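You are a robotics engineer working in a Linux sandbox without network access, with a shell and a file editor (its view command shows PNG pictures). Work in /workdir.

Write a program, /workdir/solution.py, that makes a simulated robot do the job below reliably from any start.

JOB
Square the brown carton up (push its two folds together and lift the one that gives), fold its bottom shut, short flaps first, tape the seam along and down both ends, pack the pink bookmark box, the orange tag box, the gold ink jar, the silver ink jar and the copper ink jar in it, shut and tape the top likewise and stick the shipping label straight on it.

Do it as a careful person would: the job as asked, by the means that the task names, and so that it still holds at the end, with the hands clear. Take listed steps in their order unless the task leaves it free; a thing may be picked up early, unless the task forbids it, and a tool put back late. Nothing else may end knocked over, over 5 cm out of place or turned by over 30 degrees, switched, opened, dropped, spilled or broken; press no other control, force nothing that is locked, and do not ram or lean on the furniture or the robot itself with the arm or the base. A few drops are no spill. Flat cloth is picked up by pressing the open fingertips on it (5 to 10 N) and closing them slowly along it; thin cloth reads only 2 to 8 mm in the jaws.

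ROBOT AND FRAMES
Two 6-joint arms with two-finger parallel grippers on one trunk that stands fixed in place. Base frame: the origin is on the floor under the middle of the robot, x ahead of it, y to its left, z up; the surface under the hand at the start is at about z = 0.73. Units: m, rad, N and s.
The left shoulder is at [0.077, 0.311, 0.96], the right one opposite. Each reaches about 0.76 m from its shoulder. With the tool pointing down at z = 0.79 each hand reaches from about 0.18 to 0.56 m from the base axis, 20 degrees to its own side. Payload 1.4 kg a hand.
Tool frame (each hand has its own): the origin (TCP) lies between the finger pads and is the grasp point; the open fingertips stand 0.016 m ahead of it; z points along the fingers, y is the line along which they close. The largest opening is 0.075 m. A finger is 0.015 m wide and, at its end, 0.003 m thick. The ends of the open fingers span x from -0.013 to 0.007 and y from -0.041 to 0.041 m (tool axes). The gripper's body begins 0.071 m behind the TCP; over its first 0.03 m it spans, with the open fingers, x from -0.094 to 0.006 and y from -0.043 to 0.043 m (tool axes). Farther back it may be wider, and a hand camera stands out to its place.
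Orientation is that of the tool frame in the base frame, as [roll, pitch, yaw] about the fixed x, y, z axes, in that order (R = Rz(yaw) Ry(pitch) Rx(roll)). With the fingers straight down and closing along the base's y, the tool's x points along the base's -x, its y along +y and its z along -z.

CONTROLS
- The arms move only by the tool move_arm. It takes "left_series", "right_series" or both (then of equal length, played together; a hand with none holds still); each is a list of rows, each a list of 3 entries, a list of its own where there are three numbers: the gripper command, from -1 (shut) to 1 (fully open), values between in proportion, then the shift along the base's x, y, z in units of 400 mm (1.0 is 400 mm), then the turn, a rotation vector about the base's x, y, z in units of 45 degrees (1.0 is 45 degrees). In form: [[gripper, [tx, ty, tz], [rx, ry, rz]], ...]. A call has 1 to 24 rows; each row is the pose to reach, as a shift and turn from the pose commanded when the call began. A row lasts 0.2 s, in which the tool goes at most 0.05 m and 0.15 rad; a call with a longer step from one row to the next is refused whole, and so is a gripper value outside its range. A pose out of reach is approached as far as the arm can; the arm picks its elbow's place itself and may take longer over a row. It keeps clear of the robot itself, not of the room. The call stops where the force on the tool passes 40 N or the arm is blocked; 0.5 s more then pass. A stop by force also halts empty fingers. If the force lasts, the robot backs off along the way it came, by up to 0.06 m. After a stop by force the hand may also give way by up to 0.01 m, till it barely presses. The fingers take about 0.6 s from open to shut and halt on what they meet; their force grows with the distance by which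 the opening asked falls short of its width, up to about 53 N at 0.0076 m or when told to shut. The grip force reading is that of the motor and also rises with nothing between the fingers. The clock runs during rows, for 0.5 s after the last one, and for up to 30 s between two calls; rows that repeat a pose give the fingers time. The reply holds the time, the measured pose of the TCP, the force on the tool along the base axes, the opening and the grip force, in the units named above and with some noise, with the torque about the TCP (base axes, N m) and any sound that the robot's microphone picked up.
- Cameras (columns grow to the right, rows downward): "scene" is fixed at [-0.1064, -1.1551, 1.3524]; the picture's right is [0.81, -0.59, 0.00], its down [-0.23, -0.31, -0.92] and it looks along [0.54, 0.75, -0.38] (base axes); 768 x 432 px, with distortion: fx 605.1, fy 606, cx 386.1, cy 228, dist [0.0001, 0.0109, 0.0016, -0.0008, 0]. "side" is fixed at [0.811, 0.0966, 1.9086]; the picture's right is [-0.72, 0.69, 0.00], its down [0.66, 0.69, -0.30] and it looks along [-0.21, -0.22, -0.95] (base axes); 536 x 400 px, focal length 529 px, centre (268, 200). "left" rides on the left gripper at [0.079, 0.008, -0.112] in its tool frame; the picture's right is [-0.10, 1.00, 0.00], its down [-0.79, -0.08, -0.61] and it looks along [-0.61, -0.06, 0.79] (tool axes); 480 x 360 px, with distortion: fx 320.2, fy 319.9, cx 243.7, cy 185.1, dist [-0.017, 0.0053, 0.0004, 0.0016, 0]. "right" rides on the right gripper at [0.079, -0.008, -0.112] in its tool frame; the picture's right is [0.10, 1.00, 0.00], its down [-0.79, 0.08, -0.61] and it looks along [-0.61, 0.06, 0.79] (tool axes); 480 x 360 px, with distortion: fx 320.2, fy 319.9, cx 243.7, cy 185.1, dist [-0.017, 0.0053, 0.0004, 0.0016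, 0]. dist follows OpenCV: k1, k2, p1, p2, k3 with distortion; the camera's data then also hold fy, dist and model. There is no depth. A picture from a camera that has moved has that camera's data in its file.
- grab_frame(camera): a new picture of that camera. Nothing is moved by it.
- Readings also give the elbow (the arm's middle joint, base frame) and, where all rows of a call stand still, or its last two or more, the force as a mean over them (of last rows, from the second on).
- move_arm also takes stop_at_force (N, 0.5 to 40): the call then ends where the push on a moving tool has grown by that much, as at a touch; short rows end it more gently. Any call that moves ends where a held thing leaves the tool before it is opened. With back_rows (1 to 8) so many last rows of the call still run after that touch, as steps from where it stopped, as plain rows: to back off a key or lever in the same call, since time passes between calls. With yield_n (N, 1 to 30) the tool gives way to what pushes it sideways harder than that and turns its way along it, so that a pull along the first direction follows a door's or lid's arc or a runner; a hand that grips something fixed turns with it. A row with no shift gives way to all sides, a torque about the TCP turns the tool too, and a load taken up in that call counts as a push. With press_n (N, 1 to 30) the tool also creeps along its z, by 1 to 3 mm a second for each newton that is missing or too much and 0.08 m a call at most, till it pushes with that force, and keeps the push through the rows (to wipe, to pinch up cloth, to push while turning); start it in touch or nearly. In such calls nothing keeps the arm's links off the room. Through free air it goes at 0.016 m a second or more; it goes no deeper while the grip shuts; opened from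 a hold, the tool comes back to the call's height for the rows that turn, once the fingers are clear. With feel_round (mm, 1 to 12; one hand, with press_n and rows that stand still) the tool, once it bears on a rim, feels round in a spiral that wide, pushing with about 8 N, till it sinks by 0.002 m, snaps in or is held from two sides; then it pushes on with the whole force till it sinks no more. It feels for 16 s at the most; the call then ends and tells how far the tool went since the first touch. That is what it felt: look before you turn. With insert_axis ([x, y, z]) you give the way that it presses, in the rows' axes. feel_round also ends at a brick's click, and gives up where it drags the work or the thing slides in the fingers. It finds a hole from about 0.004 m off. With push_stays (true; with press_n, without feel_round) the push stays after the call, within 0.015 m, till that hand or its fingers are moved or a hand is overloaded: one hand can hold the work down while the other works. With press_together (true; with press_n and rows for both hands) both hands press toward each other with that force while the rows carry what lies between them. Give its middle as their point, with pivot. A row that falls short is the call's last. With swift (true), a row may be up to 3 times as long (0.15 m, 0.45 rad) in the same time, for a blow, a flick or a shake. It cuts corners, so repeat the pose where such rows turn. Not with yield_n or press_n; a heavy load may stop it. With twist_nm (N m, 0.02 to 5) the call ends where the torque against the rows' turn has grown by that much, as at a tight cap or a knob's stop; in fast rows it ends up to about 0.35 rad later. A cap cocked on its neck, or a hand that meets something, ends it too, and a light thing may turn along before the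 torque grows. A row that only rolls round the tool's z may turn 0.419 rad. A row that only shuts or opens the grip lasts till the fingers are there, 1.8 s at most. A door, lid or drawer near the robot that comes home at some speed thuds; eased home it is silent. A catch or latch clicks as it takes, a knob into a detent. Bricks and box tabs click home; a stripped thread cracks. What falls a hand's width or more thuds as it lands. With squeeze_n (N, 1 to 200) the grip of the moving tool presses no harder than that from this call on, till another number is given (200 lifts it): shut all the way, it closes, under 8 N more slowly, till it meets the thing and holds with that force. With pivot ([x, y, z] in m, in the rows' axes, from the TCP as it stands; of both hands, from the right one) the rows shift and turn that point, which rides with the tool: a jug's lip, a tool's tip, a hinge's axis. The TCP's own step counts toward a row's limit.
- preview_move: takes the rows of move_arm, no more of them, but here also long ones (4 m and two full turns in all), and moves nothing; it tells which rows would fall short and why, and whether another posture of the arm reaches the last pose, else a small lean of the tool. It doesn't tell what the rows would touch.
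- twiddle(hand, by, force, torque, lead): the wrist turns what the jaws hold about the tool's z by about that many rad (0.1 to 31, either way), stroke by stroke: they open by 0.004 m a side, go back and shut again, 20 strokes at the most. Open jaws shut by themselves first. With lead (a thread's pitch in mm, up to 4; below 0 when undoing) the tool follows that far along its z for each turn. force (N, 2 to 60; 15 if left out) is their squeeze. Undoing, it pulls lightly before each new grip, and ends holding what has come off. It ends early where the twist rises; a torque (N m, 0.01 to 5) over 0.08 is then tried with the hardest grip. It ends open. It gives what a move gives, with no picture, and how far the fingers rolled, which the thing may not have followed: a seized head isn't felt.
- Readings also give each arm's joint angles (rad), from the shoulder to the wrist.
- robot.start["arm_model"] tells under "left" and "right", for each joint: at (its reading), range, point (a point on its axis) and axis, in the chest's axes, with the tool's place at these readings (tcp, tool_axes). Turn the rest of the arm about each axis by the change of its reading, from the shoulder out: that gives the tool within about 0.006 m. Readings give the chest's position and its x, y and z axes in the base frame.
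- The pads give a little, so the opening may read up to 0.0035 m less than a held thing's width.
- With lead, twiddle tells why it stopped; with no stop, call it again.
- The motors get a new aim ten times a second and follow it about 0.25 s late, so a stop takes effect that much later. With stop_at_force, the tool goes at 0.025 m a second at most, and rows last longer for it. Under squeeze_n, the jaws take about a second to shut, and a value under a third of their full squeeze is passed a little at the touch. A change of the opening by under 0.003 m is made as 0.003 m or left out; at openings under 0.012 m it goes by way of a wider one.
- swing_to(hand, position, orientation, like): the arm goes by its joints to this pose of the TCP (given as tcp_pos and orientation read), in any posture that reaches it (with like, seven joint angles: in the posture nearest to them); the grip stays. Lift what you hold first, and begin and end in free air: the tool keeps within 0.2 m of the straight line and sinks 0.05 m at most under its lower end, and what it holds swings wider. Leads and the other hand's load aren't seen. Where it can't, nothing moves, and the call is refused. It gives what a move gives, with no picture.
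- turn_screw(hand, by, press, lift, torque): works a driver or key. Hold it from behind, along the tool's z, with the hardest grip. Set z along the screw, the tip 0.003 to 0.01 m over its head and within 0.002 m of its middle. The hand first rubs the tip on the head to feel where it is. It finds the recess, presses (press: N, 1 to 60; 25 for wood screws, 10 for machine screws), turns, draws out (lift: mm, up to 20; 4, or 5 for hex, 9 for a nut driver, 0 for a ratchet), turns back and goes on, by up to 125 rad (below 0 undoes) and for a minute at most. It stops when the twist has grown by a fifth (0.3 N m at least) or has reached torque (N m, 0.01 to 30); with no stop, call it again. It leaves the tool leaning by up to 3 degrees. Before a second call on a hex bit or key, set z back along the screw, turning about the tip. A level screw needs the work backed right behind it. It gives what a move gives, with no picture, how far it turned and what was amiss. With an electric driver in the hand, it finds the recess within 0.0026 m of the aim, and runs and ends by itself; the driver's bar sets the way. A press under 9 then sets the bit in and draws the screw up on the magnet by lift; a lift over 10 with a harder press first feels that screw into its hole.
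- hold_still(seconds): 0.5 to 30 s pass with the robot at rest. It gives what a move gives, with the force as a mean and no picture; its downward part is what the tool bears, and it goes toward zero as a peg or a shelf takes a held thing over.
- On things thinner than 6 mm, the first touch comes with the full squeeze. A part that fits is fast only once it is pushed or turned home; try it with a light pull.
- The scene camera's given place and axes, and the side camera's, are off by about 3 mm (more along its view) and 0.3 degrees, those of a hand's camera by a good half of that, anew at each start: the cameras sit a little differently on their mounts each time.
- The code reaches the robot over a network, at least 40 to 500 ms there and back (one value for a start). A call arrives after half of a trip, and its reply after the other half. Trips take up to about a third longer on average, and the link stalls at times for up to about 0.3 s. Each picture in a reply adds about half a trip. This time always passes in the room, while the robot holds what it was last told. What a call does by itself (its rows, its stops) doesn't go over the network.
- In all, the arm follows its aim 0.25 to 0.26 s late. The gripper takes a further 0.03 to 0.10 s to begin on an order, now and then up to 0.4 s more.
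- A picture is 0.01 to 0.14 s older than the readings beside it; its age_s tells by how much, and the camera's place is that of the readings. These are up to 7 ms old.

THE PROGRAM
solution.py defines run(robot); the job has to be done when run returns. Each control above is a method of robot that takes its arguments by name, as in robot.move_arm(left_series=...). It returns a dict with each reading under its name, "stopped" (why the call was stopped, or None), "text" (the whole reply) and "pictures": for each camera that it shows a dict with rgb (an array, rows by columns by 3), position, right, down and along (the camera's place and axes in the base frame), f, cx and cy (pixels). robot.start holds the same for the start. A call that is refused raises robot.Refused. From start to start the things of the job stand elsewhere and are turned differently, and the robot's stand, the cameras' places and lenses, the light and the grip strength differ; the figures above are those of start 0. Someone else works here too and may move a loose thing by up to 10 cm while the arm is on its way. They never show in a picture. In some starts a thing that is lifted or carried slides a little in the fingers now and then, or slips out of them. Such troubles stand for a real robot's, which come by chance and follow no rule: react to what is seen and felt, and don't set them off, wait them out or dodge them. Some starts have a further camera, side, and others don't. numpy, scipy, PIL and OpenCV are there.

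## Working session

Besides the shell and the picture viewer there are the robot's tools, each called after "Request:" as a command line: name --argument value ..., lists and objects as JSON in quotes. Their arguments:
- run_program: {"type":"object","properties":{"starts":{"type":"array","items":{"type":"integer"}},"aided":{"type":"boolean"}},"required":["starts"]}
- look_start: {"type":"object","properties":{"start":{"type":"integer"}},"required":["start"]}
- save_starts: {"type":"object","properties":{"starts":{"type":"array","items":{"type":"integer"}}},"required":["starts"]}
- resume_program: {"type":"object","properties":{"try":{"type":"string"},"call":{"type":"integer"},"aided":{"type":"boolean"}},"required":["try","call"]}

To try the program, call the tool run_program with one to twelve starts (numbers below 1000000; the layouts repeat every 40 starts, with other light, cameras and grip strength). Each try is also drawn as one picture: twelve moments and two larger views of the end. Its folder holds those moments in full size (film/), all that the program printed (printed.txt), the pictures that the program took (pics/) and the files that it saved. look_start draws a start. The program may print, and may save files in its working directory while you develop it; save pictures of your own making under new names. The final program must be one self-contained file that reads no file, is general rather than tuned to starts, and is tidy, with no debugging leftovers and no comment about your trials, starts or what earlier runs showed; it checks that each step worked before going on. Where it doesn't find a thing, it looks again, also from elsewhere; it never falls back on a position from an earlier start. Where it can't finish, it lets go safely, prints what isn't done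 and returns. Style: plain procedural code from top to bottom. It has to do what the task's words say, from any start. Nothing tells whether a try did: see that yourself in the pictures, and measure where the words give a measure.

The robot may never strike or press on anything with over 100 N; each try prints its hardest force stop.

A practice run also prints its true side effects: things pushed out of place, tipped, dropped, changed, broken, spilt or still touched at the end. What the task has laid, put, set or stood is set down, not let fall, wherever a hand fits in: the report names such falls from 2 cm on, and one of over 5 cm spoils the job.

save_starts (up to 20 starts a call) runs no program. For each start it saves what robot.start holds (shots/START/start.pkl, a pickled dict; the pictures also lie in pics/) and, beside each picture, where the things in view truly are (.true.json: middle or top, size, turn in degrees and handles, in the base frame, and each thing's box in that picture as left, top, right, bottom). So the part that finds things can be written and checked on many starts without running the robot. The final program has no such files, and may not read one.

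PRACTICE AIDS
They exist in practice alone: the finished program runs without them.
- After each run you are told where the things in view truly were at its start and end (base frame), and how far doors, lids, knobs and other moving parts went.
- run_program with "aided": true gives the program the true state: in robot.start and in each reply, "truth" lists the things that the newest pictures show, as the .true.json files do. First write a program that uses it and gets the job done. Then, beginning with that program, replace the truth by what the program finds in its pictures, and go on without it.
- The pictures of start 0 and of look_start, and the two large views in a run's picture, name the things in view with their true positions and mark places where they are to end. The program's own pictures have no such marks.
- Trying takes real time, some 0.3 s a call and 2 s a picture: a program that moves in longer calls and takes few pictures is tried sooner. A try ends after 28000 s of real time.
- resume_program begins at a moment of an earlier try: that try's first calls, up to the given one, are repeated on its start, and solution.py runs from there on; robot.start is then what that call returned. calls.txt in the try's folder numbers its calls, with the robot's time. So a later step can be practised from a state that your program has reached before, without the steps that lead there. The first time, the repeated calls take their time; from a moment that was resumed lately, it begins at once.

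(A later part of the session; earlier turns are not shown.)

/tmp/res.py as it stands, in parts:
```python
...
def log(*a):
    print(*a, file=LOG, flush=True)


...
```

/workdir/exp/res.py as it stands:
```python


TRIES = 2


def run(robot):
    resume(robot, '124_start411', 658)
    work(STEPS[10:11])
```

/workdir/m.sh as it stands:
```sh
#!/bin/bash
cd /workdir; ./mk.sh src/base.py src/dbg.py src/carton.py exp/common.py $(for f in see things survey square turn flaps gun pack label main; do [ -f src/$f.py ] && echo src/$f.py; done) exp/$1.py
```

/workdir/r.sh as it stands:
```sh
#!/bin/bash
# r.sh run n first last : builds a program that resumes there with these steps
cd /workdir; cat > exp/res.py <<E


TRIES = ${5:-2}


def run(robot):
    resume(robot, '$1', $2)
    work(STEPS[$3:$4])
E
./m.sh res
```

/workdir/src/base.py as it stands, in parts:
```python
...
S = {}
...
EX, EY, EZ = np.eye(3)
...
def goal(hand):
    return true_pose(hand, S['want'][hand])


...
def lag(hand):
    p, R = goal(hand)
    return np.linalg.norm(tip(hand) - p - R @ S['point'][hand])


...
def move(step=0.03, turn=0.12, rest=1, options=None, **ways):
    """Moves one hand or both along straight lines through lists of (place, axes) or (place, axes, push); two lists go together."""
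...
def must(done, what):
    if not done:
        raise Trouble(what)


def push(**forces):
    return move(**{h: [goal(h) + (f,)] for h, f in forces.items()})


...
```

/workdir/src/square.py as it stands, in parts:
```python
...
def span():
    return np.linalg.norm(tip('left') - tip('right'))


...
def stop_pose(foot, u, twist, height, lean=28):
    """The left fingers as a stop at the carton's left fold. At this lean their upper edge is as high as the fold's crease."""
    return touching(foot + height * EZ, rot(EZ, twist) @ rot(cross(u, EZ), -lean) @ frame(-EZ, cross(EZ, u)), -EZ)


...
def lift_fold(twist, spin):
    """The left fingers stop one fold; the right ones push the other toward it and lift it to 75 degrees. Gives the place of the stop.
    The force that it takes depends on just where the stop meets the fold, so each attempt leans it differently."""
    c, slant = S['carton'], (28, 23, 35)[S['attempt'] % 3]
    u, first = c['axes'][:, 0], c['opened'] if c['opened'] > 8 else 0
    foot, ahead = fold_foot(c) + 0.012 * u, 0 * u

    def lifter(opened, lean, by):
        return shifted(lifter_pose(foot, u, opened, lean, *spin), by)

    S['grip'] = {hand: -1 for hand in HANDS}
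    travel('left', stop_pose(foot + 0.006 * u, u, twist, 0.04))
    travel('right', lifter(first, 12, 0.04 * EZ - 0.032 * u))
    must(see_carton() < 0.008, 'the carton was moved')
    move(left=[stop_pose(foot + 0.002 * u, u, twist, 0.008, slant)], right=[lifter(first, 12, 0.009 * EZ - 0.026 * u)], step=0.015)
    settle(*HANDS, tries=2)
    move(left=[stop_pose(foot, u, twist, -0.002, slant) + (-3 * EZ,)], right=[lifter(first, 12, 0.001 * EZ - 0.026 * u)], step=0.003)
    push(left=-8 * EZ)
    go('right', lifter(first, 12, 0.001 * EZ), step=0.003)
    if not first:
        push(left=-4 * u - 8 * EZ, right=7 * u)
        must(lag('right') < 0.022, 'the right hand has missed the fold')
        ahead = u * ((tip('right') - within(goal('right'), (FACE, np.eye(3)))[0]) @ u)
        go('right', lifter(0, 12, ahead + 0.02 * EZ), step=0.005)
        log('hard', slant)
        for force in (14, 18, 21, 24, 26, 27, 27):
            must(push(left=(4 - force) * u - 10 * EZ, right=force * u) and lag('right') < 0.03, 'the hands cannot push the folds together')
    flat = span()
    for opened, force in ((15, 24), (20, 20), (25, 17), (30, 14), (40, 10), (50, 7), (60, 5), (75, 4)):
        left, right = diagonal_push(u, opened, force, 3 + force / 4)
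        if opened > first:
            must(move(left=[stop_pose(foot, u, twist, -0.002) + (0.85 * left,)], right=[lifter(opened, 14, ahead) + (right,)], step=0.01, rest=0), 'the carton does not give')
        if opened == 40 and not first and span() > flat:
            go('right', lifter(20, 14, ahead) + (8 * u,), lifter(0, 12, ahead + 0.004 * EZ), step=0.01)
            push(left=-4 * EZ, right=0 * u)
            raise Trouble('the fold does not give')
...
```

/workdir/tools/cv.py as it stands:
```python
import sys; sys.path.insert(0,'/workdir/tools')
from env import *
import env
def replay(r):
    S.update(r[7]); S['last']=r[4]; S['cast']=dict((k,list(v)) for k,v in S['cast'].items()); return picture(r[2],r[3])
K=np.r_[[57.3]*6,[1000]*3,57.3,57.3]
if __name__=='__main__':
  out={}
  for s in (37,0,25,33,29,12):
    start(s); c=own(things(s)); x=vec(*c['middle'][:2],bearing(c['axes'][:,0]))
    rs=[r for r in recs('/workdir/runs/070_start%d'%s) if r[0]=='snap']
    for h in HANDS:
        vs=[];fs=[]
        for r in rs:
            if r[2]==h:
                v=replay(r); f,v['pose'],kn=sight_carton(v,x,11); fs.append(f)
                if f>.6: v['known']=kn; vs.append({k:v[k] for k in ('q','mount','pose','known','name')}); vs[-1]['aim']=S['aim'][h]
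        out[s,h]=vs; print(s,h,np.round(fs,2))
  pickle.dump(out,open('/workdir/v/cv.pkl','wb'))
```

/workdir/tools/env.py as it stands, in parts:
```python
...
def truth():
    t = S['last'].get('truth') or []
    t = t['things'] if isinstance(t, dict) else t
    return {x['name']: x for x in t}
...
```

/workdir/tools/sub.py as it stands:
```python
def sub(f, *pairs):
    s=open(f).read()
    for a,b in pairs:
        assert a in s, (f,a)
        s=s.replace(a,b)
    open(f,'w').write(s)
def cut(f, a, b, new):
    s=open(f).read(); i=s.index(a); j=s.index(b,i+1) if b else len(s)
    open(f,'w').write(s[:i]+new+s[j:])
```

```bash
cd /workdir && sed -n 93,160p runs/127_start417/log.txt | cut -c1-220; cat tools/rr.py; cat src/dbg.py
```

```text
STEP squaring the carton up 50 131.8
aim left 0.0 [ 0.23 -0.77 -0.59] 0.44
travel left 0.015 [0.045 0.059]
  #51 l [ 257. -109.  913.] e [-4.  0. -6.] F [ 1. -2.  0.] w0.0/44 
  flat [ 0.3303 -0.3247 80.6861] 0.97 ERR -8 -5 0
  see #53 0 ['sc', 'le'] found 0.97 [ 330. -325.  736.] yaw 81 open 2 [0. 0. 0. 0. 0. 0. 0. 0.] ERR [-8. -5. -0.] rot [-0.  0.  0.] open 0 flaps [ 0.  0.  0. -0.  0.  0.  0. -0.]
travel left 0.029 [0.059 0.068]
  #54 l [385. 358. 991.] e [0. 1. 1.] F [2. 1. 1.] w0.0/43 
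squaring here 3.4 there 4.1 [ 0.36   -0.3345 75.    ]
square 0 (20, 30)
travel left 0.003 [0.068 0.022]
  #55 l [ 360. -126.  774.] e [-4. -3.  3.] F [-3.  2.  1.] w0.0/44 
travel right 0.003 [0.061 0.03 ]
  #56 r [ 303. -530.  776.] e [ 6. -4.  5.] F [-1.  2.  1.] w0.0/44 
  #57 r [ 304. -529.  775.] e [ 7. -3.  4.] F [-1.  1.  1.] w0.0/44 
anchor right
  #58 r [ 299. -529.  774.] e [ 2. -3.  3.] F [-3.  1.  0.] w0.0/44 
  flat [ 0.3304 -0.3252 80.7138] 0.93 ERR -8 -6 0
  see #60 0 ['sc', 'le'] found 0.93 [ 330. -325.  736.] yaw 81 open 2 [0. 0. 0. 0. 0. 0. 0. 0.] ERR [-8. -5. -0.] rot [-0.  0.  0.] open 0 flaps [ 0.  0.  0. -0.  0.  0.  0. -0.]
  #61 l [ 362. -130.  744.] e [-1. -3.  5.] F [-2.  4.  1.] w0.0/44 
  #61 r [ 297. -520.  741.] e [-1.  0.  1.] F [ 0. -1.  1.] w0.0/44 
  #62 l [ 365. -127.  741.] e [2. 1. 2.] F [-5.  4. -0.] w0.0/44 
  #63 l [ 363. -127.  739.] e [ 1.  0. -0.] F [-4.  3.  2.] w0.0/44 
  #64 l [ 363. -126.  729.] e [ 1.  3. -0.] F [-4.  6.  6.] w0.0/44 
  #64 r [ 298. -520.  733.] e [ 0. -0.  1.] F [-1.  0.  3.] w0.0/44 
  #65 l [ 363. -125.  728.] e [ 1.  4. -1.] F [-4.  4. 12.] w0.0/44 
  #66 r [ 300. -496.  730.] e [-3. -1. -2.] F [ 2. -3. -1.] w0.0/44 
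  #67 l [ 362. -127.  728.] e [ 0.  3. -1.] F [ 1.  7. 12.] w0.0/44 
  #67 r [ 300. -493.  730.] e [-3.  2. -2.] F [ 1. -9. -1.] w0.0/44 
  #68 r [ 300. -492.  747.] e [-3.  1. -4.] F [-2. -8. -3.] w0.0/44 
hard 28
  #69 l [ 361. -128.  729.] e [-1.  1. -0.] F [-1. 14. 14.] w0.0/43 
  #69 r [ 300. -490.  747.] e [-3.  3. -4.] F [ -1. -15.  -1.] w0.0/44 
  #70 l [ 360. -129.  730.] e [-2. -0.  1.] F [ 3. 14. 14.] w0.0/43 
  #70 r [ 301. -489.  749.] e [-2.  5. -2.] F [ -1. -17.  -1.] w0.0/44 
  #71 l [ 361. -131.  730.] e [-2. -1.  1.] F [ 1. 18. 14.] w0.0/43 
  #71 r [ 301. -488.  750.] e [-2.  5. -1.] F [ -3. -20.  -1.] w0.0/44 
  #72 l [ 360. -131.  730.] e [-2. -2.  1.] F [ 3. 21. 16.] w0.0/44 
  #72 r [ 301. -487.  750.] e [-1.  6. -1.] F [ -3. -22.  -0.] w0.0/44 
  #73 l [ 360. -132.  731.] e [-3. -3.  2.] F [ 4. 23. 14.] w0.0/44 
  #73 r [ 301. -486.  751.] e [-1.  7. -0.] F [ -3. -24.   1.] w0.0/44 
  #74 l [ 360. -132.  731.] e [-3. -3.  2.] F [-0. 25. 14.] w0.0/44 
  #74 r [ 302. -486.  751.] e [-1.  7. -0.] F [ -3. -25.   0.] w0.0/44 
  #75 l [ 360. -132.  731.] e [-3. -3.  2.] F [ 1. 26. 14.] w0.0/43 
  #75 r [ 302. -486.  751.] e [-1.  7. -0.] F [ -2. -25.   0.] w0.0/43 
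  #76 l [ 360. -132.  731.] e [-2. -3.  2.] F [ 2. 22. 12.] w0.0/43 
  #76 r [ 309. -487.  762.] e [ 6.  4. -6.] F [ -2. -24.   1.] w0.0/43 
  #77 l [ 361. -131.  731.] e [-2. -1.  2.] F [ 1. 18. 12.] w0.0/43 
  #77 r [ 316. -487.  775.] e [12.  0. -5.] F [ -3. -20.   0.] w0.0/43 
  #78 l [ 361. -130.  730.] e [-1. -1.  1.] F [-0. 18. 10.] w0.0/43 
  #78 r [ 317. -485.  788.] e [12. -3. -5.] F [ -4. -20.   2.] w0.0/44 
  #79 l [ 361. -129.  730.] e [-1.  0.  1.] F [-2. 16. 10.] w0.0/44 
  #79 r [ 320. -484.  800.] e [15. -8. -4.] F [ -2. -18.   2.] w0.0/44 
  #80 l [ 362. -129.  730.] e [-1.  1.  1.] F [ 1. 11.  9.] w0.0/43 
  #80 r [ 324. -479.  824.] e [ 16. -17.  -1.] F [ -2. -16.   2.] w0.0/44 
  #81 r [ 301. -493.  734.] e [-2.  0. -1.] F [-1. -7.  1.] w0.0/44 
  #82 l [ 363. -126.  729.] e [ 1.  4. -0.] F [1. 2. 8.] w0.0/44 
  #82 r [ 301. -495.  733.] e [-1. -2. -2.] F [ 0. -0.  1.] w0.0/44 
TROUBLE 82 the fold does not give
  #83 r [ 303. -500.  734.] e [-1. -1. -2.] F [-1. -0.  2.] w0.0/44 
  #84 r [ 324. -483.  791.] e [ 2.  0. -4.] F [-0. -1. -3.] w0.0/44 
  #85 r [ 324. -482.  802.] e [ 1.  2. -3.] F [-0. -2. -2.] w0.0/44 
  #86 l [ 363. -126.  729.] e [ 1.  4. -0.] F [0. 2. 8.] w0.0/44 
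  #87 l [ 363. -125.  747.] e [  1.   4. -12.] F [ 1. -0. -2.] w0.0/44 
travel left 0.006 [0.018 0.068]
  #88 l [385. 359. 990.] e [-0.  2. -0.] F [ 2. -0.  1.] w0.0/44 
travel right 0.02 [0.049 0.068]
  #89 r [ 358. -439.  992.] e [-1.  0.  2.] F [ 3. -1.  2.] w0.0/44 
import sys
sys.path.insert(0,'tools')
from env import *
def state(run,n):
    for r in recs('/workdir/runs/'+run):
        if r[0]=='move' and r[1]<=n: S.update(r[3]); S['last']=r[2]
        if r[0]=='snap' and r[1]<=n: S.update(r[7]); S['last']=r[4]
import pickle
REC = open('rec.pkl', 'wb')
LOG = open('log.txt', 'w')
np.set_printoptions(precision=4, suppress=True, linewidth=200, legacy='1.25')


def log(*a):
    print(*a, file=LOG, flush=True)


def slim(r):
    return {k: v for k, v in r.items() if k != 'pictures'}


def dump(*a):
    pickle.dump(a, REC)
    REC.flush()


def mine():
    return {k: v for k, v in S.items() if k not in ('robot', 'last', 'axes', 'n', 'cache', 'seen', 'fresh')}


def trace(r, plan):
    S['n'] = S.get('n', 0) + 1
    S['fresh'] = {}
    dump('move', S['n'], slim(r), mine(), list(plan))
    for h in plan:
        g, G = goal(h)
        log('  #%d %s' % (S['n'], h[0]), (tip(h) * 1000).round(0), 'e', ((tip(h) - g - G @ S['point'][h]) * 1000).round(0), 'F', np.round(r[h + '_wrist_force']), 'w%.1f/%.0f' % (1000 * r[h + '_gripper_width'], r[h + '_finger_force']), (r['stopped'] or '')[:70])
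    for line in r['text'].split('\n'):
        if not line.startswith(('t:', 'stop', 'left_', 'right_', 'chest', 'left joints', 'right joints')) and line:
            log('     !', line)


def truth():
    t = S['last'].get('truth') or []
    t = t['things'] if isinstance(t, dict) else t
    return {x['name']: x for x in t}


def wait(t):
    S['n'] = S.get('n', 0) + 1
    S['last'] = S['robot'].hold_still(seconds=t)


def mark(name):
    wait(0.5)
    dump('move', S['n'], slim(S['last']), mine(), [])
    log('MARK', name, S['n'])


def resume(robot, run, n):
    begin(robot)
    f = open('/workdir/runs/%s/rec.pkl' % run, 'rb')
    while True:
        try:
            r = pickle.load(f)
        except EOFError:
            break
        if r[0] == 'move' and r[1] <= n:
            S.update(r[3])
    S['n'] = n
    log('resumed', run, n, robot.start.get('t'))



def grab(name):
    S['n'] = S.get('n', 0) + 1
    r = S['robot'].grab_frame(camera=name)
    S['last'] = {**S['last'], **slim(r)}
    S.setdefault('seen', {}).update(truth()); S.setdefault('fresh', {}).update(truth())
    dump('snap', S['n'], name, r['pictures'][name], slim(S['last']), r.get('truth'), {h: np.copy(S['fault'][h]) for h in HANDS}, mine())
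    return r['pictures'][name]
```

```bash
cd /workdir && cat src/base.py
```

```text
import numpy as np
import cv2
from scipy.optimize import least_squares
from scipy.spatial.transform import Rotation

S = {}
HANDS = ('left', 'right')
OTHER = {'left': 'right', 'right': 'left'}
EX, EY, EZ = np.eye(3)
TABLE = 0.73
LOW = np.array([-2.58, -1.535, 0.035, -1.535, -1.535, -2.059])
HIGH = np.array([2.58, 2.059, 3.05, 1.535, 1.535, 2.059])
DRAG = np.radians([0.42, 1.0, 1.0, 1.0, 1.1, 0.85])
STIFF = np.array([80.0, 80.0, 80.0, 10.0, 10.0, 10.0])
TIP = np.array([0.001, 0.0, 0.016])
TIP_CORNERS = np.array([[x, y, 0.016] for x in (-0.004, 0.007) for y in (-0.002, 0.002)])


class Trouble(Exception):
    pass


# ---------------------------------------------------------------- geometry

def vec(*a):
    return np.array(a, float)


def unit(v):
    v = np.asarray(v, float)
    return v / np.linalg.norm(v)


def heading(deg):
    return vec(np.cos(np.radians(deg)), np.sin(np.radians(deg)), 0)


def bearing(v):
    return np.degrees(np.arctan2(v[1], v[0]))


def wrap(deg, period=360):
    return (deg + period / 2) % period - period / 2


def from_rotvec(v):
    a = np.sqrt(v[0] * v[0] + v[1] * v[1] + v[2] * v[2])
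    if a < 1e-12:
        return np.eye(3)
    K = np.array([[0, -v[2], v[1]], [v[2], 0, -v[0]], [-v[1], v[0], 0]]) / a
    return np.eye(3) + np.sin(a) * K + (1 - np.cos(a)) * K @ K


def rot(axis, deg):
    return from_rotvec(unit(axis) * np.radians(deg))


def turns(axis, a):
    """Rotations about base axis number axis, for an array of angles."""
    M, i, j = np.zeros(np.shape(a) + (3, 3)), (axis + 1) % 3, (axis + 2) % 3
    M[..., axis, axis] = 1
    M[..., i, i] = M[..., j, j] = np.cos(a)
    M[..., j, i], M[..., i, j] = np.sin(a), -np.sin(a)
    return M


def rotvec(R):
    return Rotation.from_matrix(R).as_rotvec()


def cross(a, b):
    return vec(a[1] * b[2] - a[2] * b[1], a[2] * b[0] - a[0] * b[2], a[0] * b[1] - a[1] * b[0])


def frame(z, x):
    z = unit(z)
    x = unit(np.asarray(x, float) - z * np.dot(x, z))
    return np.stack([x, cross(z, x), z], 1)


def between(a, b, t):
    return a[0] + (b[0] - a[0]) * t, from_rotvec(rotvec(b[1] @ a[1].T) * t) @ a[1]


def shifted(a, by):
    return a[0] + by, a[1]


def within(outer, inner):
    return outer[0] + outer[1] @ inner[0], outer[1] @ inner[1]


def tip_at(p, R, tip=TIP):
    return np.asarray(p, float) - R @ tip, R


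def touching(p, R, into):
    """The tool pose whose shut fingertips just meet a surface at p, pressing along into."""
    ahead = ((TIP_CORNERS - TIP) @ (into @ R)[..., None]).max(-2)
    return p - ahead * into - R @ TIP, R


# ---------------------------------------------------------------- the arms' model

def shoulder(hand):
    return vec(0.06, 0.3 if hand == 'left' else -0.3, 0.96)


def links(hand, q):
    """Elbow, wrist and tool pose of the nominal arm at these joint angles."""
    turn, upper, lower = turns(2, q[..., 0]), q[..., 1, None], q[..., 1, None] + q[..., 2, None] - 0.2402
    ahead = turn[..., 0]
    elbow = shoulder(hand) + (0.02 + 0.264 * np.sin(upper)) * ahead + 0.264 * np.cos(upper) * EZ
    wrist = elbow + 0.2522 * (np.sin(lower) * ahead + np.cos(lower) * EZ)
    link = turn @ turns(1, q[..., 1] + q[..., 2] + q[..., 3] - np.pi / 2)
    R = (link @ turns(2, q[..., 4]) @ turns(0, q[..., 5]))[..., ::-1] * vec(-1, 1, 1)
    return elbow, wrist, wrist + 0.074 * link[..., 0] + 0.1663 * R[..., 2] + 0.044 * R[..., 0], R


def forward(hand, q):
    return links(hand, q)[2:]


def inverse(hand, p, R):
    """The joint angles of the nominal arm for a tool pose; the elbow comes out beyond straight where it is too far."""
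    x, z = R[..., 0], R[..., 2]
    w = p - 0.1663 * z - 0.044 * x - shoulder(hand)
    q1 = np.arctan2(w[..., 1], w[..., 0])
    turn = turns(2, q1)
    q5 = np.arcsin(np.clip((z * turn[..., 1]).sum(-1), -1, 1))
    pitch = (np.arctan2(-z[..., 2], (z * turn[..., 0]).sum(-1)) + 2) % (2 * np.pi) - 2
    link = turn @ turns(1, pitch) @ turns(2, q5)
    q6 = np.arctan2((x * link[..., 1]).sum(-1), -(x * link[..., 2]).sum(-1))
    r, h = np.hypot(w[..., 0], w[..., 1]) - 0.02 - 0.074 * np.cos(pitch), w[..., 2] + 0.074 * np.sin(pitch)
    c = (r * r + h * h - 0.264 ** 2 - 0.2522 ** 2) / (2 * 0.264 * 0.2522)
    bend = np.where(c < 1, np.arccos(np.clip(c, -1, 1)), 1 - c)
    q2 = np.arctan2(r, h) - np.arctan2(0.2522 * np.sin(bend), 0.264 + 0.2522 * np.cos(bend))
    q3 = bend + 0.2402
    return np.stack([q1, q2, q3, pitch - (q2 + q3 - np.pi / 2), q5, q6], -1)


def true_pose(hand, q, fault=None):
    """Where the tool really is at these joint readings, given the arm's joint offsets and the shift and tilt of its base."""
    fault = S['fault'][hand] if fault is None else fault
    p, R = forward(hand, q + fault[:6])
    B = from_rotvec(vec(fault[9], fault[10], 0))
    return shoulder(hand) + (p - shoulder(hand)) @ B.T + fault[6:9], B @ R


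def joints(hand, p, R):
    """The joint readings that bring the tool to a true pose."""
    fault = S['fault'][hand]
    B = from_rotvec(vec(-fault[9], -fault[10], 0))
    return inverse(hand, shoulder(hand) + (p - fault[6:9] - shoulder(hand)) @ B.T, B @ R) - fault[:6]


def strain(hand, q, force, point):
    """How far the soft joints must be led for a point of the tool to push with this force."""
    p, R = forward(hand, q + np.vstack([np.zeros(6), np.eye(6) * 1e-4]))
    tips = p + R @ point
    return (tips[1:] - tips[0]) @ force / 1e-4 / STIFF


def sag(hand, q, push):
    return strain(hand, q, push, S['point'][hand]) + strain(hand, q, S['load'][hand][3] * EZ, S['load'][hand][:3])


def lead(hand, at, force, point=TIP):
    """How far the tool's aim must lie beyond a pose for a point of it to push with this force."""
    q = joints(hand, *at)
    return np.linalg.norm(forward(hand, q + strain(hand, q, force, point))[0] - forward(hand, q)[0])


def slack(q):
    """How far the joints stay from their ends (rad); below 0 they are out of range."""
    return np.minimum(np.minimum(q - LOW, HIGH - q).min(-1), q[..., 2] - 0.45)


def room(hand, p, R):
    return slack(joints(hand, p, R))


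def read_pose(hand, reply=None):
    r = reply or S['last']
    return vec(*r[hand + '_tcp_pos']), Rotation.from_euler('xyz', r[hand + '_orientation']).as_matrix()


def read_joints(hand):
    return inverse(hand, *read_pose(hand))


def pose(hand):
    return true_pose(hand, read_joints(hand))


def goal(hand):
    return true_pose(hand, S['want'][hand])


def tip(hand):
    p, R = pose(hand)
    return p + R @ S['point'][hand]


def lag(hand):
    p, R = goal(hand)
    return np.linalg.norm(tip(hand) - p - R @ S['point'][hand])


def width(hand):
    return S['last'][hand + '_gripper_width']


# ---------------------------------------------------------------- moving

def begin(robot):
    S.update(robot=robot, last=robot.start, things={}, at={}, maybe=[], taken={}, packed=[], astray=set(), attempt=0, laid=False, heard='', cast={}, nudge={}, fixed=[name for name in robot.start['pictures'] if name not in HANDS])
    for key in ('aim', 'want'):
        S[key] = {h: read_joints(h) for h in HANDS}
    for key, n in (('fault', 11), ('way', 6), ('trim', 6), ('push', 3), ('load', 4), ('held', (0, 4))):
        S[key] = {h: np.zeros(n) for h in HANDS}
    S['grip'] = {h: 1.0 for h in HANDS}
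    S['point'] = {h: TIP for h in HANDS}


def steps(a, b, step, turn):
    return max(1, int(np.ceil(max(np.linalg.norm(b[0] - a[0]) / step, np.linalg.norm(rotvec(b[1] @ a[1].T)) / turn))))


def play(plan, **options):
    """Runs equally long lists of (joint angles, push) for one hand or both, leading each joint by its friction and load."""
    aims = {}
    for h, path in plan.items():
        if min(slack(q) for q, _ in path) < min(0.02, slack(S['want'][h]) - 0.03):
            raise Trouble('a pose is out of the %s arm\'s reach' % h)
    for h, path in plan.items():
        aims[h] = [forward(h, S['aim'][h])]
        for q, push in path:
            S['way'][h] = np.clip(S['way'][h] + (q - S['want'][h]) / 0.005, -1, 1)
            S['trim'][h] = S['trim'][h] * np.exp(-np.abs(q - S['want'][h]).max() / 0.6)
            more = DRAG * S['way'][h] + S['trim'][h] + sag(h, q, push)
            aims[h].append(forward(h, np.clip(q + more, np.maximum(LOW + 0.01, vec(-9, -9, 0.3, -9, -9, -9)), HIGH - 0.01)))
            S['want'][h], S['push'][h] = q, push
    rows = []
    for i in range(len(path)):
        n = max(steps(a[i], a[i + 1], 0.049, 0.147) for a in aims.values())
        rows += [{h: between(a[i], a[i + 1], (k + 1) / n) for h, a in aims.items()} for k in range(n)]
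    for i in range(0, len(rows), 24):
        series = {}
        for h in plan:
            p0, R0 = forward(h, S['aim'][h])
            series[h + '_series'] = [[float(S['grip'][h]), ((row[h][0] - p0) / 0.4).tolist(), (rotvec(row[h][1] @ R0.T) / (np.pi / 4)).tolist()]
                                     for row in rows[i:i + 24]]
            S['aim'][h] = inverse(h, *rows[i:i + 24][-1][h])
        reply = S['last'] = S['robot'].move_arm(**series, **options)
        trace(reply, plan)
        S['heard'] += str(reply.get('heard'))
        if reply['stopped'] or 'out of reach' in reply['text']:
            take_stock(plan, reply['stopped'])
            return False
    return True


def take_stock(moved, stopped):
    """After a call has ended early. A stop takes the lead off both arms, so the one that stood by has to press down anew."""
    for hand in HANDS:
        q = read_joints(hand)
        if stopped:
            S['aim'][hand] = q
        elif hand in moved:
            S['aim'][hand] = q + DRAG * np.sign(S['aim'][hand] - q) + sag(hand, q, S['push'][hand])
            S['astray'].add(hand)
        if hand in moved:
            S['want'][hand] = q
            for key in ('way', 'trim', 'push'):
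                S[key][hand] = S[key][hand] * 0
    for hand in HANDS:
        if stopped and S['push'][hand].any():
            S['push'][hand] = S['push'][hand] * EZ
            stay(hand)
    S['last']['stopped'] = stopped


def anchor(hand):
    """Gives a hand in free air its aim outright, since rows only shift the aim and it is not known exactly once a row has fallen short."""
    p, R = forward(hand, S['aim'][hand])
    try:
        S['last'] = S['robot'].swing_to(hand=hand, position=p.tolist(), orientation=Rotation.from_matrix(R).as_euler('xyz').tolist(),
                                        like=S['last'][hand + '_joint angles'])
    except S['robot'].Refused as why:
        log('anchor refused', why)
        return
    log('anchor', hand)
    trace(S['last'], [hand])
    S['astray'].discard(hand)
    if S['last']['stopped']:
        take_stock([hand], S['last']['stopped'])


def move(step=0.03, turn=0.12, rest=1, options=None, **ways):
    """Moves one hand or both along straight lines through lists of (place, axes) or (place, axes, push); two lists go together."""
    count, plan = max(len(w) for w in ways.values()), {h: [] for h in ways}
    for h, way in ways.items():
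        way = [goal(h) + (S['push'][h],)] + list(way) + [way[-1]] * (count - len(way))
        for i in range(count):
            way[i + 1] = (tuple(way[i + 1]) + way[i][2:])[:3]
        ways[h] = way
    for i in range(count):
        n = max(max(steps(w[i], w[i + 1], step, turn), int(np.ceil(np.linalg.norm(w[i + 1][2] - w[i][2]) / 2))) for w in ways.values())
        for h, w in ways.items():
            plan[h] += [(joints(h, *between(w[i], w[i + 1], t)), w[i][2] + (w[i + 1][2] - w[i][2]) * t) for t in np.arange(1, n + 1) / n]
    return play({h: path + path[-1:] * rest for h, path in plan.items()}, **(options or {}))


def go(hand, *poses, **kw):
    return move(**{hand: poses}, **kw)


def must(done, what):
    if not done:
        raise Trouble(what)


def push(**forces):
    return move(**{h: [goal(h) + (f,)] for h, f in forces.items()})


def press(hand, at, force):
    """Presses down at a pose with as much of a force as the soft arm gives without taking itself for blocked."""
    force = min(force, force * 0.075 / (lead(hand, at, -force * EZ, S['point'][hand]) + 1e-9))
    must(any(go(hand, at + (-share * force * EZ,), step=0.01) for share in (1, 0.7)), 'the %s hand cannot press there' % hand)


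def stay(*hands, rows=2, **options):
    return play({h: [(S['want'][h], S['push'][h])] * rows for h in hands}, **options)


def settle(*hands, tol=0.0015, tries=3):
    """Leads the joints of hands in free air on till they stand where they are wanted."""
    for _ in range(tries):
        off = [h for h in hands if lag(h) > tol]
        if not off:
            return
        for h in off:
            miss = S['want'][h] - read_joints(h)
            miss[np.abs(miss) < 0.002] = 0
            way = S['way'][h]
            S['trim'][h] = np.clip(S['trim'][h] + 0.8 * miss * np.abs(way), -0.12, 0.12)
            S['way'][h] = np.where(miss == 0, way, np.sign(miss) * np.where(way * miss > 0, 1, 0.7))
        stay(*off)


def open_to(hand, opening):
    """Sets the opening that the fingers take with the next move."""
    S['grip'][hand] = np.clip(opening / 0.0375 - 1, -1, 1)


def grip(hand, opening, rows=3, **options):
    open_to(hand, opening)
    stay(hand, rows=rows, **options)
    return width(hand)


# ---------------------------------------------------------------- planning

def box(middle, axes, half):
    return np.asarray(middle, float), axes, np.asarray(half, float)


def obstacles(*but):
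    """The table, the robot's trunk and the known things as boxes, without those named."""
    fixed = [box([0.7, 0, TABLE - 0.2], np.eye(3), [0.55, 2, 0.2]), box([-0.12, 0, 0.59], np.eye(3), [0.3, 0.42, 0.3]),
             box([-0.19, 0, 0.9], np.eye(3), [0.3, 0.35, 0.1])]
    return fixed + [b for name, boxes in S['things'].items() if name not in but for b in boxes]


def hand_shape(hand, opening=None):
    """Balls that cover a hand and what it holds: tool x, y, z, radius and the gap that each should keep."""
    half = ((S['grip'][hand] + 1) * 0.0375 if opening is None else opening) / 2
    balls = []
    for d in np.arange(0.012, 0.088, 0.005):
        thick = 0.002 + 0.176 * d + 0.18 * max(0, d - 0.025)
        balls += [[x, y, 0.016 - d, 0, 0.13 * d] for x in (0.007, -0.004 - 0.9 * d) for y in (-half - thick, half + thick)]
    balls += [[0.002 - 0.45 * d, side * (half + 0.36 * d - 0.012), 0.016 - d, 0.01, 0.008] for d in (0.05, 0.072) for side in (-1, 1)]
    balls += [[x, y, -0.086, 0.016, 0.012] for x in (-0.08, -0.056, -0.032, -0.008) for y in (-0.03, 0, 0.03)]
    balls += [[0.079, 0, -0.115, 0.02, 0.012], [0.05, 0, -0.125, 0.01, 0.012], [0.02, 0, -0.13, 0.012, 0.012]]
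    balls += [[-0.044, 0, z, 0.036, 0.015] for z in (-0.125, -0.166, -0.2)]
    return np.vstack([balls, np.c_[S['held'][hand], np.full(len(S['held'][hand]), 0.012)]])


def arm_balls(hand, q, shape):
    """The middles of the balls of a hand and its arm at joint readings q, with their radii and gaps."""
    p, R = true_pose(hand, q)
    q = q + S['fault'][hand][:6]
    elbow, wrist = links(hand, q)[:2]
    link = turns(2, q[..., 0]) @ turns(1, q[..., 1] + q[..., 2] + q[..., 3] - np.pi / 2)
    motor = [wrist + link @ vec(x, 0, z) for x, z in ((0.074, 0.052), (0.074, 0.084), (0.035, 0.03))]
    arm = np.stack(motor + [wrist + (elbow - wrist) * t for t in (0, 0.25, 0.5, 0.75, 1)] + [elbow + (shoulder(hand) - elbow) * t for t in (0.2, 0.4)], -2)
    middles = np.concatenate([p[..., None, :] + shape[:, :3] @ R.swapaxes(-1, -2), arm], -2)
    return middles, np.r_[shape[:, 3], [0.033] * 3, [0.045] * 4, [0.06, 0.06, 0.05]], np.r_[shape[:, 4], [0.02] * 10]


def gaps(middles, boxes):
    """The distance of points from the nearest box; below 0 inside."""
    flat = middles.reshape(-1, 3).astype(np.float32)
    best = np.full(len(flat), np.inf, np.float32)
    for middle, axes, half in boxes:
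        d = np.abs(flat @ axes.astype(np.float32) - (middle @ axes).astype(np.float32)) - half.astype(np.float32)
        outside = np.maximum(d, 0)
        best = np.minimum(best, np.sqrt(np.einsum('ij,ij->i', outside, outside)) + np.minimum(np.maximum(np.maximum(d[:, 0], d[:, 1]), d[:, 2]), 0))
    return best.reshape(middles.shape[:-1])


def apart(middles, hand, q):
    """The distance of points from an arm that stands at q."""
    others, radii, _ = arm_balls(hand, q, hand_shape(hand))
    keep = np.r_[np.arange(0, 64, 7), np.arange(64, len(radii))]
    d = np.sqrt(np.maximum((middles ** 2).sum(-1)[..., None] - 2 * middles @ others[keep].T + (others[keep] ** 2).sum(-1), 0))
    return (d - np.maximum(radii[keep], 0.012)).min(-1)


def crowding(hand, q, other):
    """The least distance from the axis of one hand to that of the other arm; the robot stops where it falls to about 0.12."""
    lines = []
    for h, angles in ((hand, q), (OTHER[hand], other)):
        elbow, wrist, p, R = links(h, angles)
        lines.append([np.stack([p, p + R @ vec(-0.044, 0, -0.086), p + R @ vec(-0.044, 0, -0.166)], -2)[..., None, :],
                      np.stack([elbow + (end - elbow) * t for end in (wrist, shoulder(h)) for t in np.arange(0, 0.9, 0.2)], -2)[..., None, :, :]])
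    return np.minimum(*[np.linalg.norm(a[0] - b[1], axis=-1).min((-2, -1)) for a, b in (lines, lines[::-1])])


def give(hand, p, R, force):
    """About how far the soft wrist gives when the tool pushes with a force."""
    lever = p - links(hand, joints(hand, p, R))[1]
    return np.linalg.norm(np.cross(lever, force), axis=-1) * np.linalg.norm(lever, axis=-1) / STIFF[3]


def tool_axes():
    """Orientations of the tool all over the lower half of the sphere."""
    if 'axes' not in S:
        S['axes'] = np.array([rot(heading(az + 90), -tilt) @ frame(-EZ, heading(spin))
                              for tilt in range(0, 91, 10) for az in np.linspace(0, 360, int(24 * np.sin(np.radians(tilt))) + 1, endpoint=False)
                              for spin in range(0, 360, 20)])
    return S['axes']


def pose_costs(hand, p, R, boxes, other=None, opening=None, soft=()):
    """What speaks against each of many tool poses: joints near their ends, boxes and the other arm too near.
    The fingers' ends may touch the soft boxes."""
    q = joints(hand, p, R)
    free = slack(q)
    cost, ok = np.full(len(q), np.inf), free > 0.08
    if ok.any():
        middles, radii, gap = arm_balls(hand, q[ok], hand_shape(hand, opening))
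        d = gaps(middles, boxes)
        if len(soft):
            d[:, 12:] = np.minimum(d[:, 12:], gaps(middles[:, 12:], soft) + 0.003)
        wrist = np.linalg.norm((middles[:, -7] - shoulder(hand))[:, :2], axis=1)
        cost[ok] = (np.maximum(0.45 - free[ok], 0) / 0.25) ** 2 + (np.maximum(0.16 - wrist, 0) / 0.03) ** 2
        cost[ok] += (np.maximum(0.16 - np.linalg.norm(middles[:, 64:86] - shoulder(hand), axis=-1).min(-1), 0) / 0.02) ** 2
        if other is not None:
            d = np.minimum(d, apart(middles, OTHER[hand], other) - 0.01)
            cost[ok] += (np.maximum(0.16 - crowding(hand, q[ok], other), 0) / 0.01) ** 2
        clear = ((d - radii) / gap).min(-1)
        cost[ok] += (np.maximum(1.3 - clear, 0) / 0.6) ** 2 + (np.maximum(0.5 - clear, 0) / 0.12) ** 2
    return cost


def touches(at, into, **more):
    """A stage at which the shut fingertips meet a surface."""
    return dict(poses=touching(at, tool_axes(), into), opening=0, **more)


def pinches(at, normal, opening, **more):
    """A stage at which the fingers close along a normal."""
    first = frame(cross(normal, vec(0.3, 0.2, 1)), normal)[:, [1, 0, 2]] * vec(-1, 1, 1)
    R = np.array([rot(normal, a) @ first * flip for a in range(0, 360, 5) for flip in (vec(1, 1, 1), vec(-1, -1, 1))])
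    return dict(poses=(np.tile(at, (len(R), 1)), R), opening=opening, **more)


def plan(hand, stages):
    """Picks a tool pose for each stage, so that the hand keeps clear and turns little.
    A stage holds poses, opening and boxes, and perhaps soft (boxes), other (the other arm's joints),
    off (a shift that the tool must be able to make), force (with which it is to push) and extra (a cost for each pose)."""
    layers = []
    for stage in stages:
        p, R = stage['poses']
        cost = (give(hand, p, R, stage.get('force', np.zeros(3))) / 0.02) ** 2 + stage.get('extra', 0)
        for at in [p] + ([p + stage['off']] if 'off' in stage else []):
            cost = cost + pose_costs(hand, at, R, stage['boxes'], stage.get('other'), stage['opening'], stage.get('soft', ()))
        keep = np.argsort(cost)[:500]
        keep = keep[cost[keep] < 60]
        if not len(keep):
            return None, np.inf
        total, came = cost[keep], None
        if layers:
            before, sofar, _ = layers[-1]
            swing = np.arccos(np.clip((R[keep].reshape(-1, 9) @ before[1].reshape(-1, 9).T - 1) / 2, -1, 1))
            options = sofar + (swing / 0.5) ** 2 + 0.6 * swing + 100 * (swing > 0.9)
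            came, total = options.argmin(1), total + options.min(1)
        layers.append(((p[keep], R[keep]), total, came))
    k, poses = layers[-1][1].argmin(), []
    cost = layers[-1][1][k]
    for (p, R), _, came in layers[::-1]:
        poses.insert(0, (p[k], R[k]))
        k = k if came is None else came[k]
    return poses, cost


def easiest(hand, ways, boxes, opening=None):
    """Of (extra cost, list of poses), the list that the arm can follow most easily, with its cost."""
    p, R = [np.array([at[i] for _, way in ways for at in way]) for i in (0, 1)]
    costs = pose_costs(hand, p, R, boxes, None, opening).reshape(len(ways), -1).max(1) + [extra for extra, _ in ways]
    return ways[costs.argmin()][1], costs.min()


def joint_line(corners, step):
    path = [corners[0][None]]
    for a, b in zip(corners, corners[1:]):
        n = int(np.abs(b - a).max() / step) + 1
        path.append(a + (b - a) * np.arange(1, n + 1)[:, None] / n)
    return np.vstack(path)


def travel(hand, target, roughly=False):
    """Takes a hand by its joints to a pose, on a way that keeps clear of the things and of the other arm.
    Where the robot will not go the whole way, it tries another; roughly, it is content with as far as it got.
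    An arm that merely sags under its load may be taken for blocked."""
    for k in range(3):
        arrived = play({hand: [(q, np.zeros(3)) for q in free_way(hand, joints(hand, *target), k)]})
        if arrived and (hand in S['astray'] or (lag(hand) > 0.008 and hand not in S['taken'])):
            anchor(hand)
        if arrived or roughly:
            return
        must('blocked' in (S['last']['stopped'] or 'blocked'), 'the %s arm was stopped on its way' % hand)
    raise Trouble('the %s arm does not get where it should' % hand)


def free_way(hand, q1, seed):
    """Joint angles that lead to q1 clear of everything; with seed 0, the straight way is among those tried."""
    boxes, shape = obstacles(), hand_shape(hand)
    shape = np.vstack([shape, np.r_[TIP, 0.008, 0]])

    def clearance(q):
        (middles, radii, _), other = arm_balls(hand, q, shape), S['want'][OTHER[hand]]
        return np.minimum((np.minimum(gaps(middles, boxes), apart(middles, OTHER[hand], other) - 0.01) - radii).min(-1), crowding(hand, q, other) - 0.125)

    q0 = S['want'][hand]
    ends = np.maximum(clearance(np.array([q0, q1])), 0.004)
    ways, chance = [[q0, q1]][seed:], np.random.default_rng(seed)
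    for k in range(80 * seed, 300):
        lift = [vec(0, -chance.uniform(0, 0.25 + k / 300), 0, 0, 0, 0) + chance.normal(0, 0.04 + k / 900, 6) for _ in range(2)]
        t = chance.uniform(0, 0.4, 2) * (k % 2)
        ways.append([q0, q0 + (q1 - q0) * t[0] + lift[0], q1 + (q0 - q1) * t[1] + lift[1], q1])
    best = -np.inf, None
    for way in sorted(ways, key=lambda w: np.linalg.norm(np.diff(w, axis=0), axis=1).sum()):
        q = joint_line(way, 0.04)[1:]
        if slack(q).min() < min(0.08, slack(q0), slack(q1)):
            continue
        need = np.minimum(0.03, np.minimum(ends[0] - 0.003 + 0.06 * np.abs(q - q0).max(1), ends[1] - 0.003 + 0.06 * np.abs(q - q1).max(1)))
        best = max(best, ((clearance(q) - need).min(), way), key=lambda b: b[0])
        if best[0] >= 0:
            break
    log('travel', hand, round(best[0], 3), ends.round(3))
    if best[0] < -0.02:
        raise Trouble('the %s arm finds no free way' % hand)
    q = joint_line(best[1], 0.1)
    if hand in S['taken']:
        # What is carried is kept low, so that it does not fall far if it slips.
        lower, i = q + np.arange(0, 0.6, 0.025)[:, None, None] * vec(0, 1, 0, -1, 0, 0), np.arange(len(q))
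        depth = ((clearance(lower[1:]) > 0.035) & (slack(lower[1:]) >= np.minimum(slack(q), 0.15))).cumprod(0).sum(0) * (i > 0) * (i < i[-1])
        q = lower[(depth + 3 * np.abs(i - i[:, None])).min(1), i]
    return list(q[1:]) + [q1]


def let_off(hand):
    """Notes that a hand holds nothing."""
    S['held'][hand], S['load'][hand] = np.zeros((0, 4)), np.zeros(4)
    S['taken'].pop(hand, None)


def withdraw(hand, by, step=0.03):
    """Shifts the fingertips, leaning the tool as far as the arm needs to get there."""
    p, R = goal(hand)
    axis = cross(p - shoulder(hand), EZ)
    poses = [tip_at(p + R @ TIP + by, rot(axis, lean) @ R) for lean in (0, 6, -6, 12, -12, 18, 26, 34)]
    return go(hand, max(poses, key=lambda pose: min(room(hand, *pose), 0.15)) + (np.zeros(3),), step=step)


def park(hand):
    way = heading(10 if hand == 'left' else -25)
    travel(hand, tip_at(shoulder(hand) + 0.33 * way + 0.03 * EZ, frame(0.5 * way - EZ, -way)))


def camera_mount(hand):
    """The hand camera's place and its axes (right, down, along) in the tool frame."""
    s = 1 if hand == 'left' else -1
    right, along = vec(-0.10 * s, 1, 0), unit(vec(-0.61, -0.06 * s, 0.79))
    right = unit(right - along * (right @ along))
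    return vec(0.079, 0.008 * s, -0.112), np.stack([right, cross(along, right), along], 1)


def aim_camera(hand, target, toward, distance):
    """Brings a hand's camera to look at a target, as nearly along toward as the arm allows."""
    at, axes = camera_mount(hand)
    sight = unit(axes @ vec(0, -0.22, 1))
    R = np.concatenate([tool_axes()] * 3)
    far = distance * np.repeat([1, 0.85, 1.2], len(tool_axes()))
    p = target - far[:, None] * (R @ sight) - R @ at
    cost = pose_costs(hand, p, R, obstacles(), S['want'][OTHER[hand]], 0.075) + 12 * (1 - R @ sight @ unit(toward)) + np.abs(far / distance - 1) * 2
    i = cost.argmin()
    log('aim', hand, cost[i].round(1), (R[i] @ sight).round(2), far[i])
    travel(hand, (p[i], R[i]), roughly=True)
```

```bash
cd /workdir && cp src/square.py /tmp/square_127.py && python3 - <<'E'
exec(open('tools/sub.py').read())
sub('src/square.py',
("""    The force that it takes depends on just where the stop meets the fold, so each attempt leans it differently.\"\"\"
    c, slant = S['carton'], (28, 23, 35)[S['attempt'] % 3]
""","""    The force that it takes is least where the stop meets the fold just at its crease, so the stop's edge is rocked down across it.\"\"\"
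    c = S['carton']
"""),
("move(left=[stop_pose(foot + 0.002 * u, u, twist, 0.008, slant)]","move(left=[stop_pose(foot + 0.002 * u, u, twist, 0.008)]"),
("move(left=[stop_pose(foot, u, twist, -0.002, slant) + (-3 * EZ,)]","move(left=[stop_pose(foot, u, twist, -0.002) + (-3 * EZ,)]"),
("log('hard', slant)","log('hard', 28)"),
("""        for force in (14, 18, 21, 24, 26, 27, 27):
            must(push(left=(4 - force) * u - 10 * EZ, right=force * u) and lag('right') < 0.03, 'the hands cannot push the folds together')
""","""        for force, slant in ((14, 28), (18, 28), (21, 28), (24, 28), (26, 28), (27, 27), (27, 24), (27, 21), (27, 18), (27, 15), (27, 12)):
            pushed = move(left=[stop_pose(foot, u, twist, -0.002, slant) + ((4 - force) * u - 10 * EZ,)], right=[goal('right') + (force * u,)], turn=0.02)
            must(pushed and lag('right') < 0.03, 'the hands cannot push the folds together')
            log('   force', force, 'slant', slant, 'span %.1f' % (1000 * span()), 'open', judge_open())
"""))
E
grep -n "def truth_carton" -A22 exp/common.py; grep -n "^def " exp/common.py; cat tools/tr.py
```

```text
9:def truth_carton(t):
10-    """the carton in its own labelling, from the truth"""
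11-    c = S.get('own') or carton([0, 0, 0], np.eye(3), 2, np.zeros(8))
12-    c = carton([0, 0, 0], np.eye(3), c['opened'], c['flaps'].copy())
13-    for n, s, o in (('back', -1, 180), ('left', 1, 0), ('right', 1, 0)):
14-        if 'brown carton %s wall' % n in t: c['opened'] = o + s * t['brown carton %s wall' % n]['now']
15-    names = ['brown carton %s wall' % s for s in SIDES] + ['brown carton %s %s flap' % (s, e) for e in ('bottom', 'top') for s in SIDES]
16-    names[0] = 'brown carton'
17-    for k in range(8):
18-        if names[4 + k] in t: c['flaps'][k] = t[names[4 + k]]['now']
19-    P, Q = [], []
20-    for i, (n, b) in enumerate(zip(names, plates(c))):
21-        if n in t:
22-            P.append(b[0]); Q.append(t[n]['centre'])
23-            if i > 3: P.append(hinge(c, i - 4)[0]); Q.append(t[n]['pivot'])
24-    if len(P) < 4: return None
25-    P, Q = np.array(P), np.array(Q)
26-    R = Rotation.align_vectors(Q - Q.mean(0), P - P.mean(0))[0].as_matrix()
27-    c.update(axes=R, middle=Q.mean(0) - R @ P.mean(0))
28-    S['own'] = c
29-    return c
30-
31-def true_x(name, t=None):
6:def yawed(deg):
9:def truth_carton(t):
31:def true_x(name, t=None):
42:def error(name, x):
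46:def judge(c, found, i, views):
"""tr.py RUN first last: the true carton at each call, in the believed carton's axes"""
from cv import *
run,a,b=sys.argv[1],int(sys.argv[2]),int(sys.argv[3])
np.set_printoptions(precision=2,suppress=True,linewidth=200,legacy='1.25')
for r in recs('/workdir/runs/'+run):
    if r[0]=='move' and a<=r[1]<=b:
        S.update(r[3]); S['last']=r[2]; c=S['carton']; al=seam(c,0)[1]; A=np.stack([al,cross(EZ,al),EZ],1); t=truth_carton(truth())
        if t is None: print(r[1],None); continue
        print(r[1],' '.join(('mid %s rot %s open %.0f flaps %s'%((1000*(t['middle']-c['middle'])@A).round(0).astype(int),(np.degrees(rotvec(t['axes']@c['axes'].T))@A).round(0).astype(int),t['opened'],t['flaps'].round(0).astype(int))).split()), ' rx',(pose('right')[1][:,0]@A).round(1),'lx',(pose('left')[1][:,0]@A).round(1))
```

```bash
cd /workdir && cat >> exp/common.py <<'E'


def judge_open():
    return [round(t['now'], 2) for n, t in truth().items() if n == 'brown carton left wall']
E
./r.sh 127_start417 55 1 2 1; grep -n "^square " runs/127_start423/log.txt | head -2; sed -n 93,200p runs/127_start423/log.txt | grep -v "^  #" | cut -c1-150
```

```text
186:square 10 (10, 30)
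295:square 10 (10, 30)
STEP squaring the carton up 51 130.2
aim left 0.0 [ 0.23 -0.77 -0.59] 0.44
travel left 0.004 [0.033 0.065]
  flat [ 0.3684 -0.2573 88.7372] 0.97 ERR -3 1 -0
  see #54 0 ['sc', 'le'] found 0.97 [ 368. -257.  736.] yaw 89 open 2 [0. 0. 0. 0. 0. 0. 0. 0.] ERR [-3.  1.  0.] rot [-0. -0. -0.] open 0 flaps [ 0. 
travel left 0.035 [0.065 0.068]
squaring here 78.1 there 3.4 [ 0.36   -0.2937 80.    ]
slide cost 15.1 [ 0.3684 -0.2573  0.7361] 89 -> [ 0.36   -0.2937  0.7361] 80 [ 0.36   -0.2937 80.    ] [0.185 0.    0.   ] [-0.   -0.   -0.03]
travel left 0.003 [0.068 0.015]
travel right 0.003 [0.058 0.022]
  flat [ 0.3677 -0.2582 88.8813] 0.94 ERR -3 0 -0
  see #60 0 ['sc', 'le'] found 0.94 [ 368. -258.  736.] yaw 89 open 2 [0. 0. 0. 0. 0. 0. 0. 0.] ERR [-4.  0. -0.] rot [-0. -0. -0.] open 0 flaps [ 0. 
   span 1
   span 3
   span 6
   span 10
aim left 0.0 [ 0.23 -0.77 -0.59] 0.44
travel left 0.006 [0.025 0.061]
  flat [ 0.365  -0.2596 86.5132] 0.78 ERR -4 -0 -1
  see #74 0 ['sc', 'le'] found 0.78 [ 365. -260.  736.] yaw 87 open 2 [0. 0. 0. 0. 0. 0. 0. 0.] ERR [-3.  1. -0.] rot [-0.  0. -0.] open 0 flaps [ 0. 
travel left 0.031 [0.061 0.068]
squaring here 30.7 there 3.4 [ 0.36   -0.2937 80.    ]
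slide cost 8.0 [ 0.365  -0.2596  0.7361] 87 -> [ 0.36   -0.2937  0.7361] 80 [ 0.36   -0.2937 80.    ] [0.185 0.    0.   ] [0.   0.   0.03]
travel left 0.002 [0.068 0.012]
anchor left
travel right 0.003 [0.022 0.024]
  flat [ 0.3663 -0.2599 86.5679] 0.92 ERR -3 0 -1
  see #79 0 ['sc'] found 0.92 [ 366. -260.  736.] yaw 87 open 2 [0. 0. 0. 0. 0. 0. 0. 0.] ERR [-2.  1. -0.] rot [ 0.  0. -0.] open 0 flaps [ 0.  0.  0
   span 4
   span 4
   span 3
   span 3
aim left 0.0 [ 0.23 -0.77 -0.59] 0.44
travel left 0.001 [0.026 0.061]
  flat [ 0.3595 -0.2884 79.3797] 0.96 ERR -5 -12 -6
  see #93 0 ['sc', 'le'] found 0.96 [ 360. -288.  736.] yaw 79 open 2 [0. 0. 0. 0. 0. 0. 0. 0.] ERR [-4.  1. -0.] rot [-0.  0. -0.] open 0 flaps [ 0. 
travel left 0.031 [0.061 0.068]
squaring here 3.6 there 3.4 [ 0.36   -0.2937 80.    ]
square 10 (10, 30)
travel left 0.0 [0.068 0.029]
travel right 0.001 [0.024 0.03 ]
  flat [ 0.3587 -0.2882 79.6659] 0.94 ERR -4 -3 -2
  see #98 0 ['sc', 'le'] found 0.94 [ 359. -288.  736.] yaw 80 open 2 [0. 0. 0. 0. 0. 0. 0. 0.] ERR [-5.  1. -0.] rot [-0.  0. -0.] open 0 flaps [ 0. 
```

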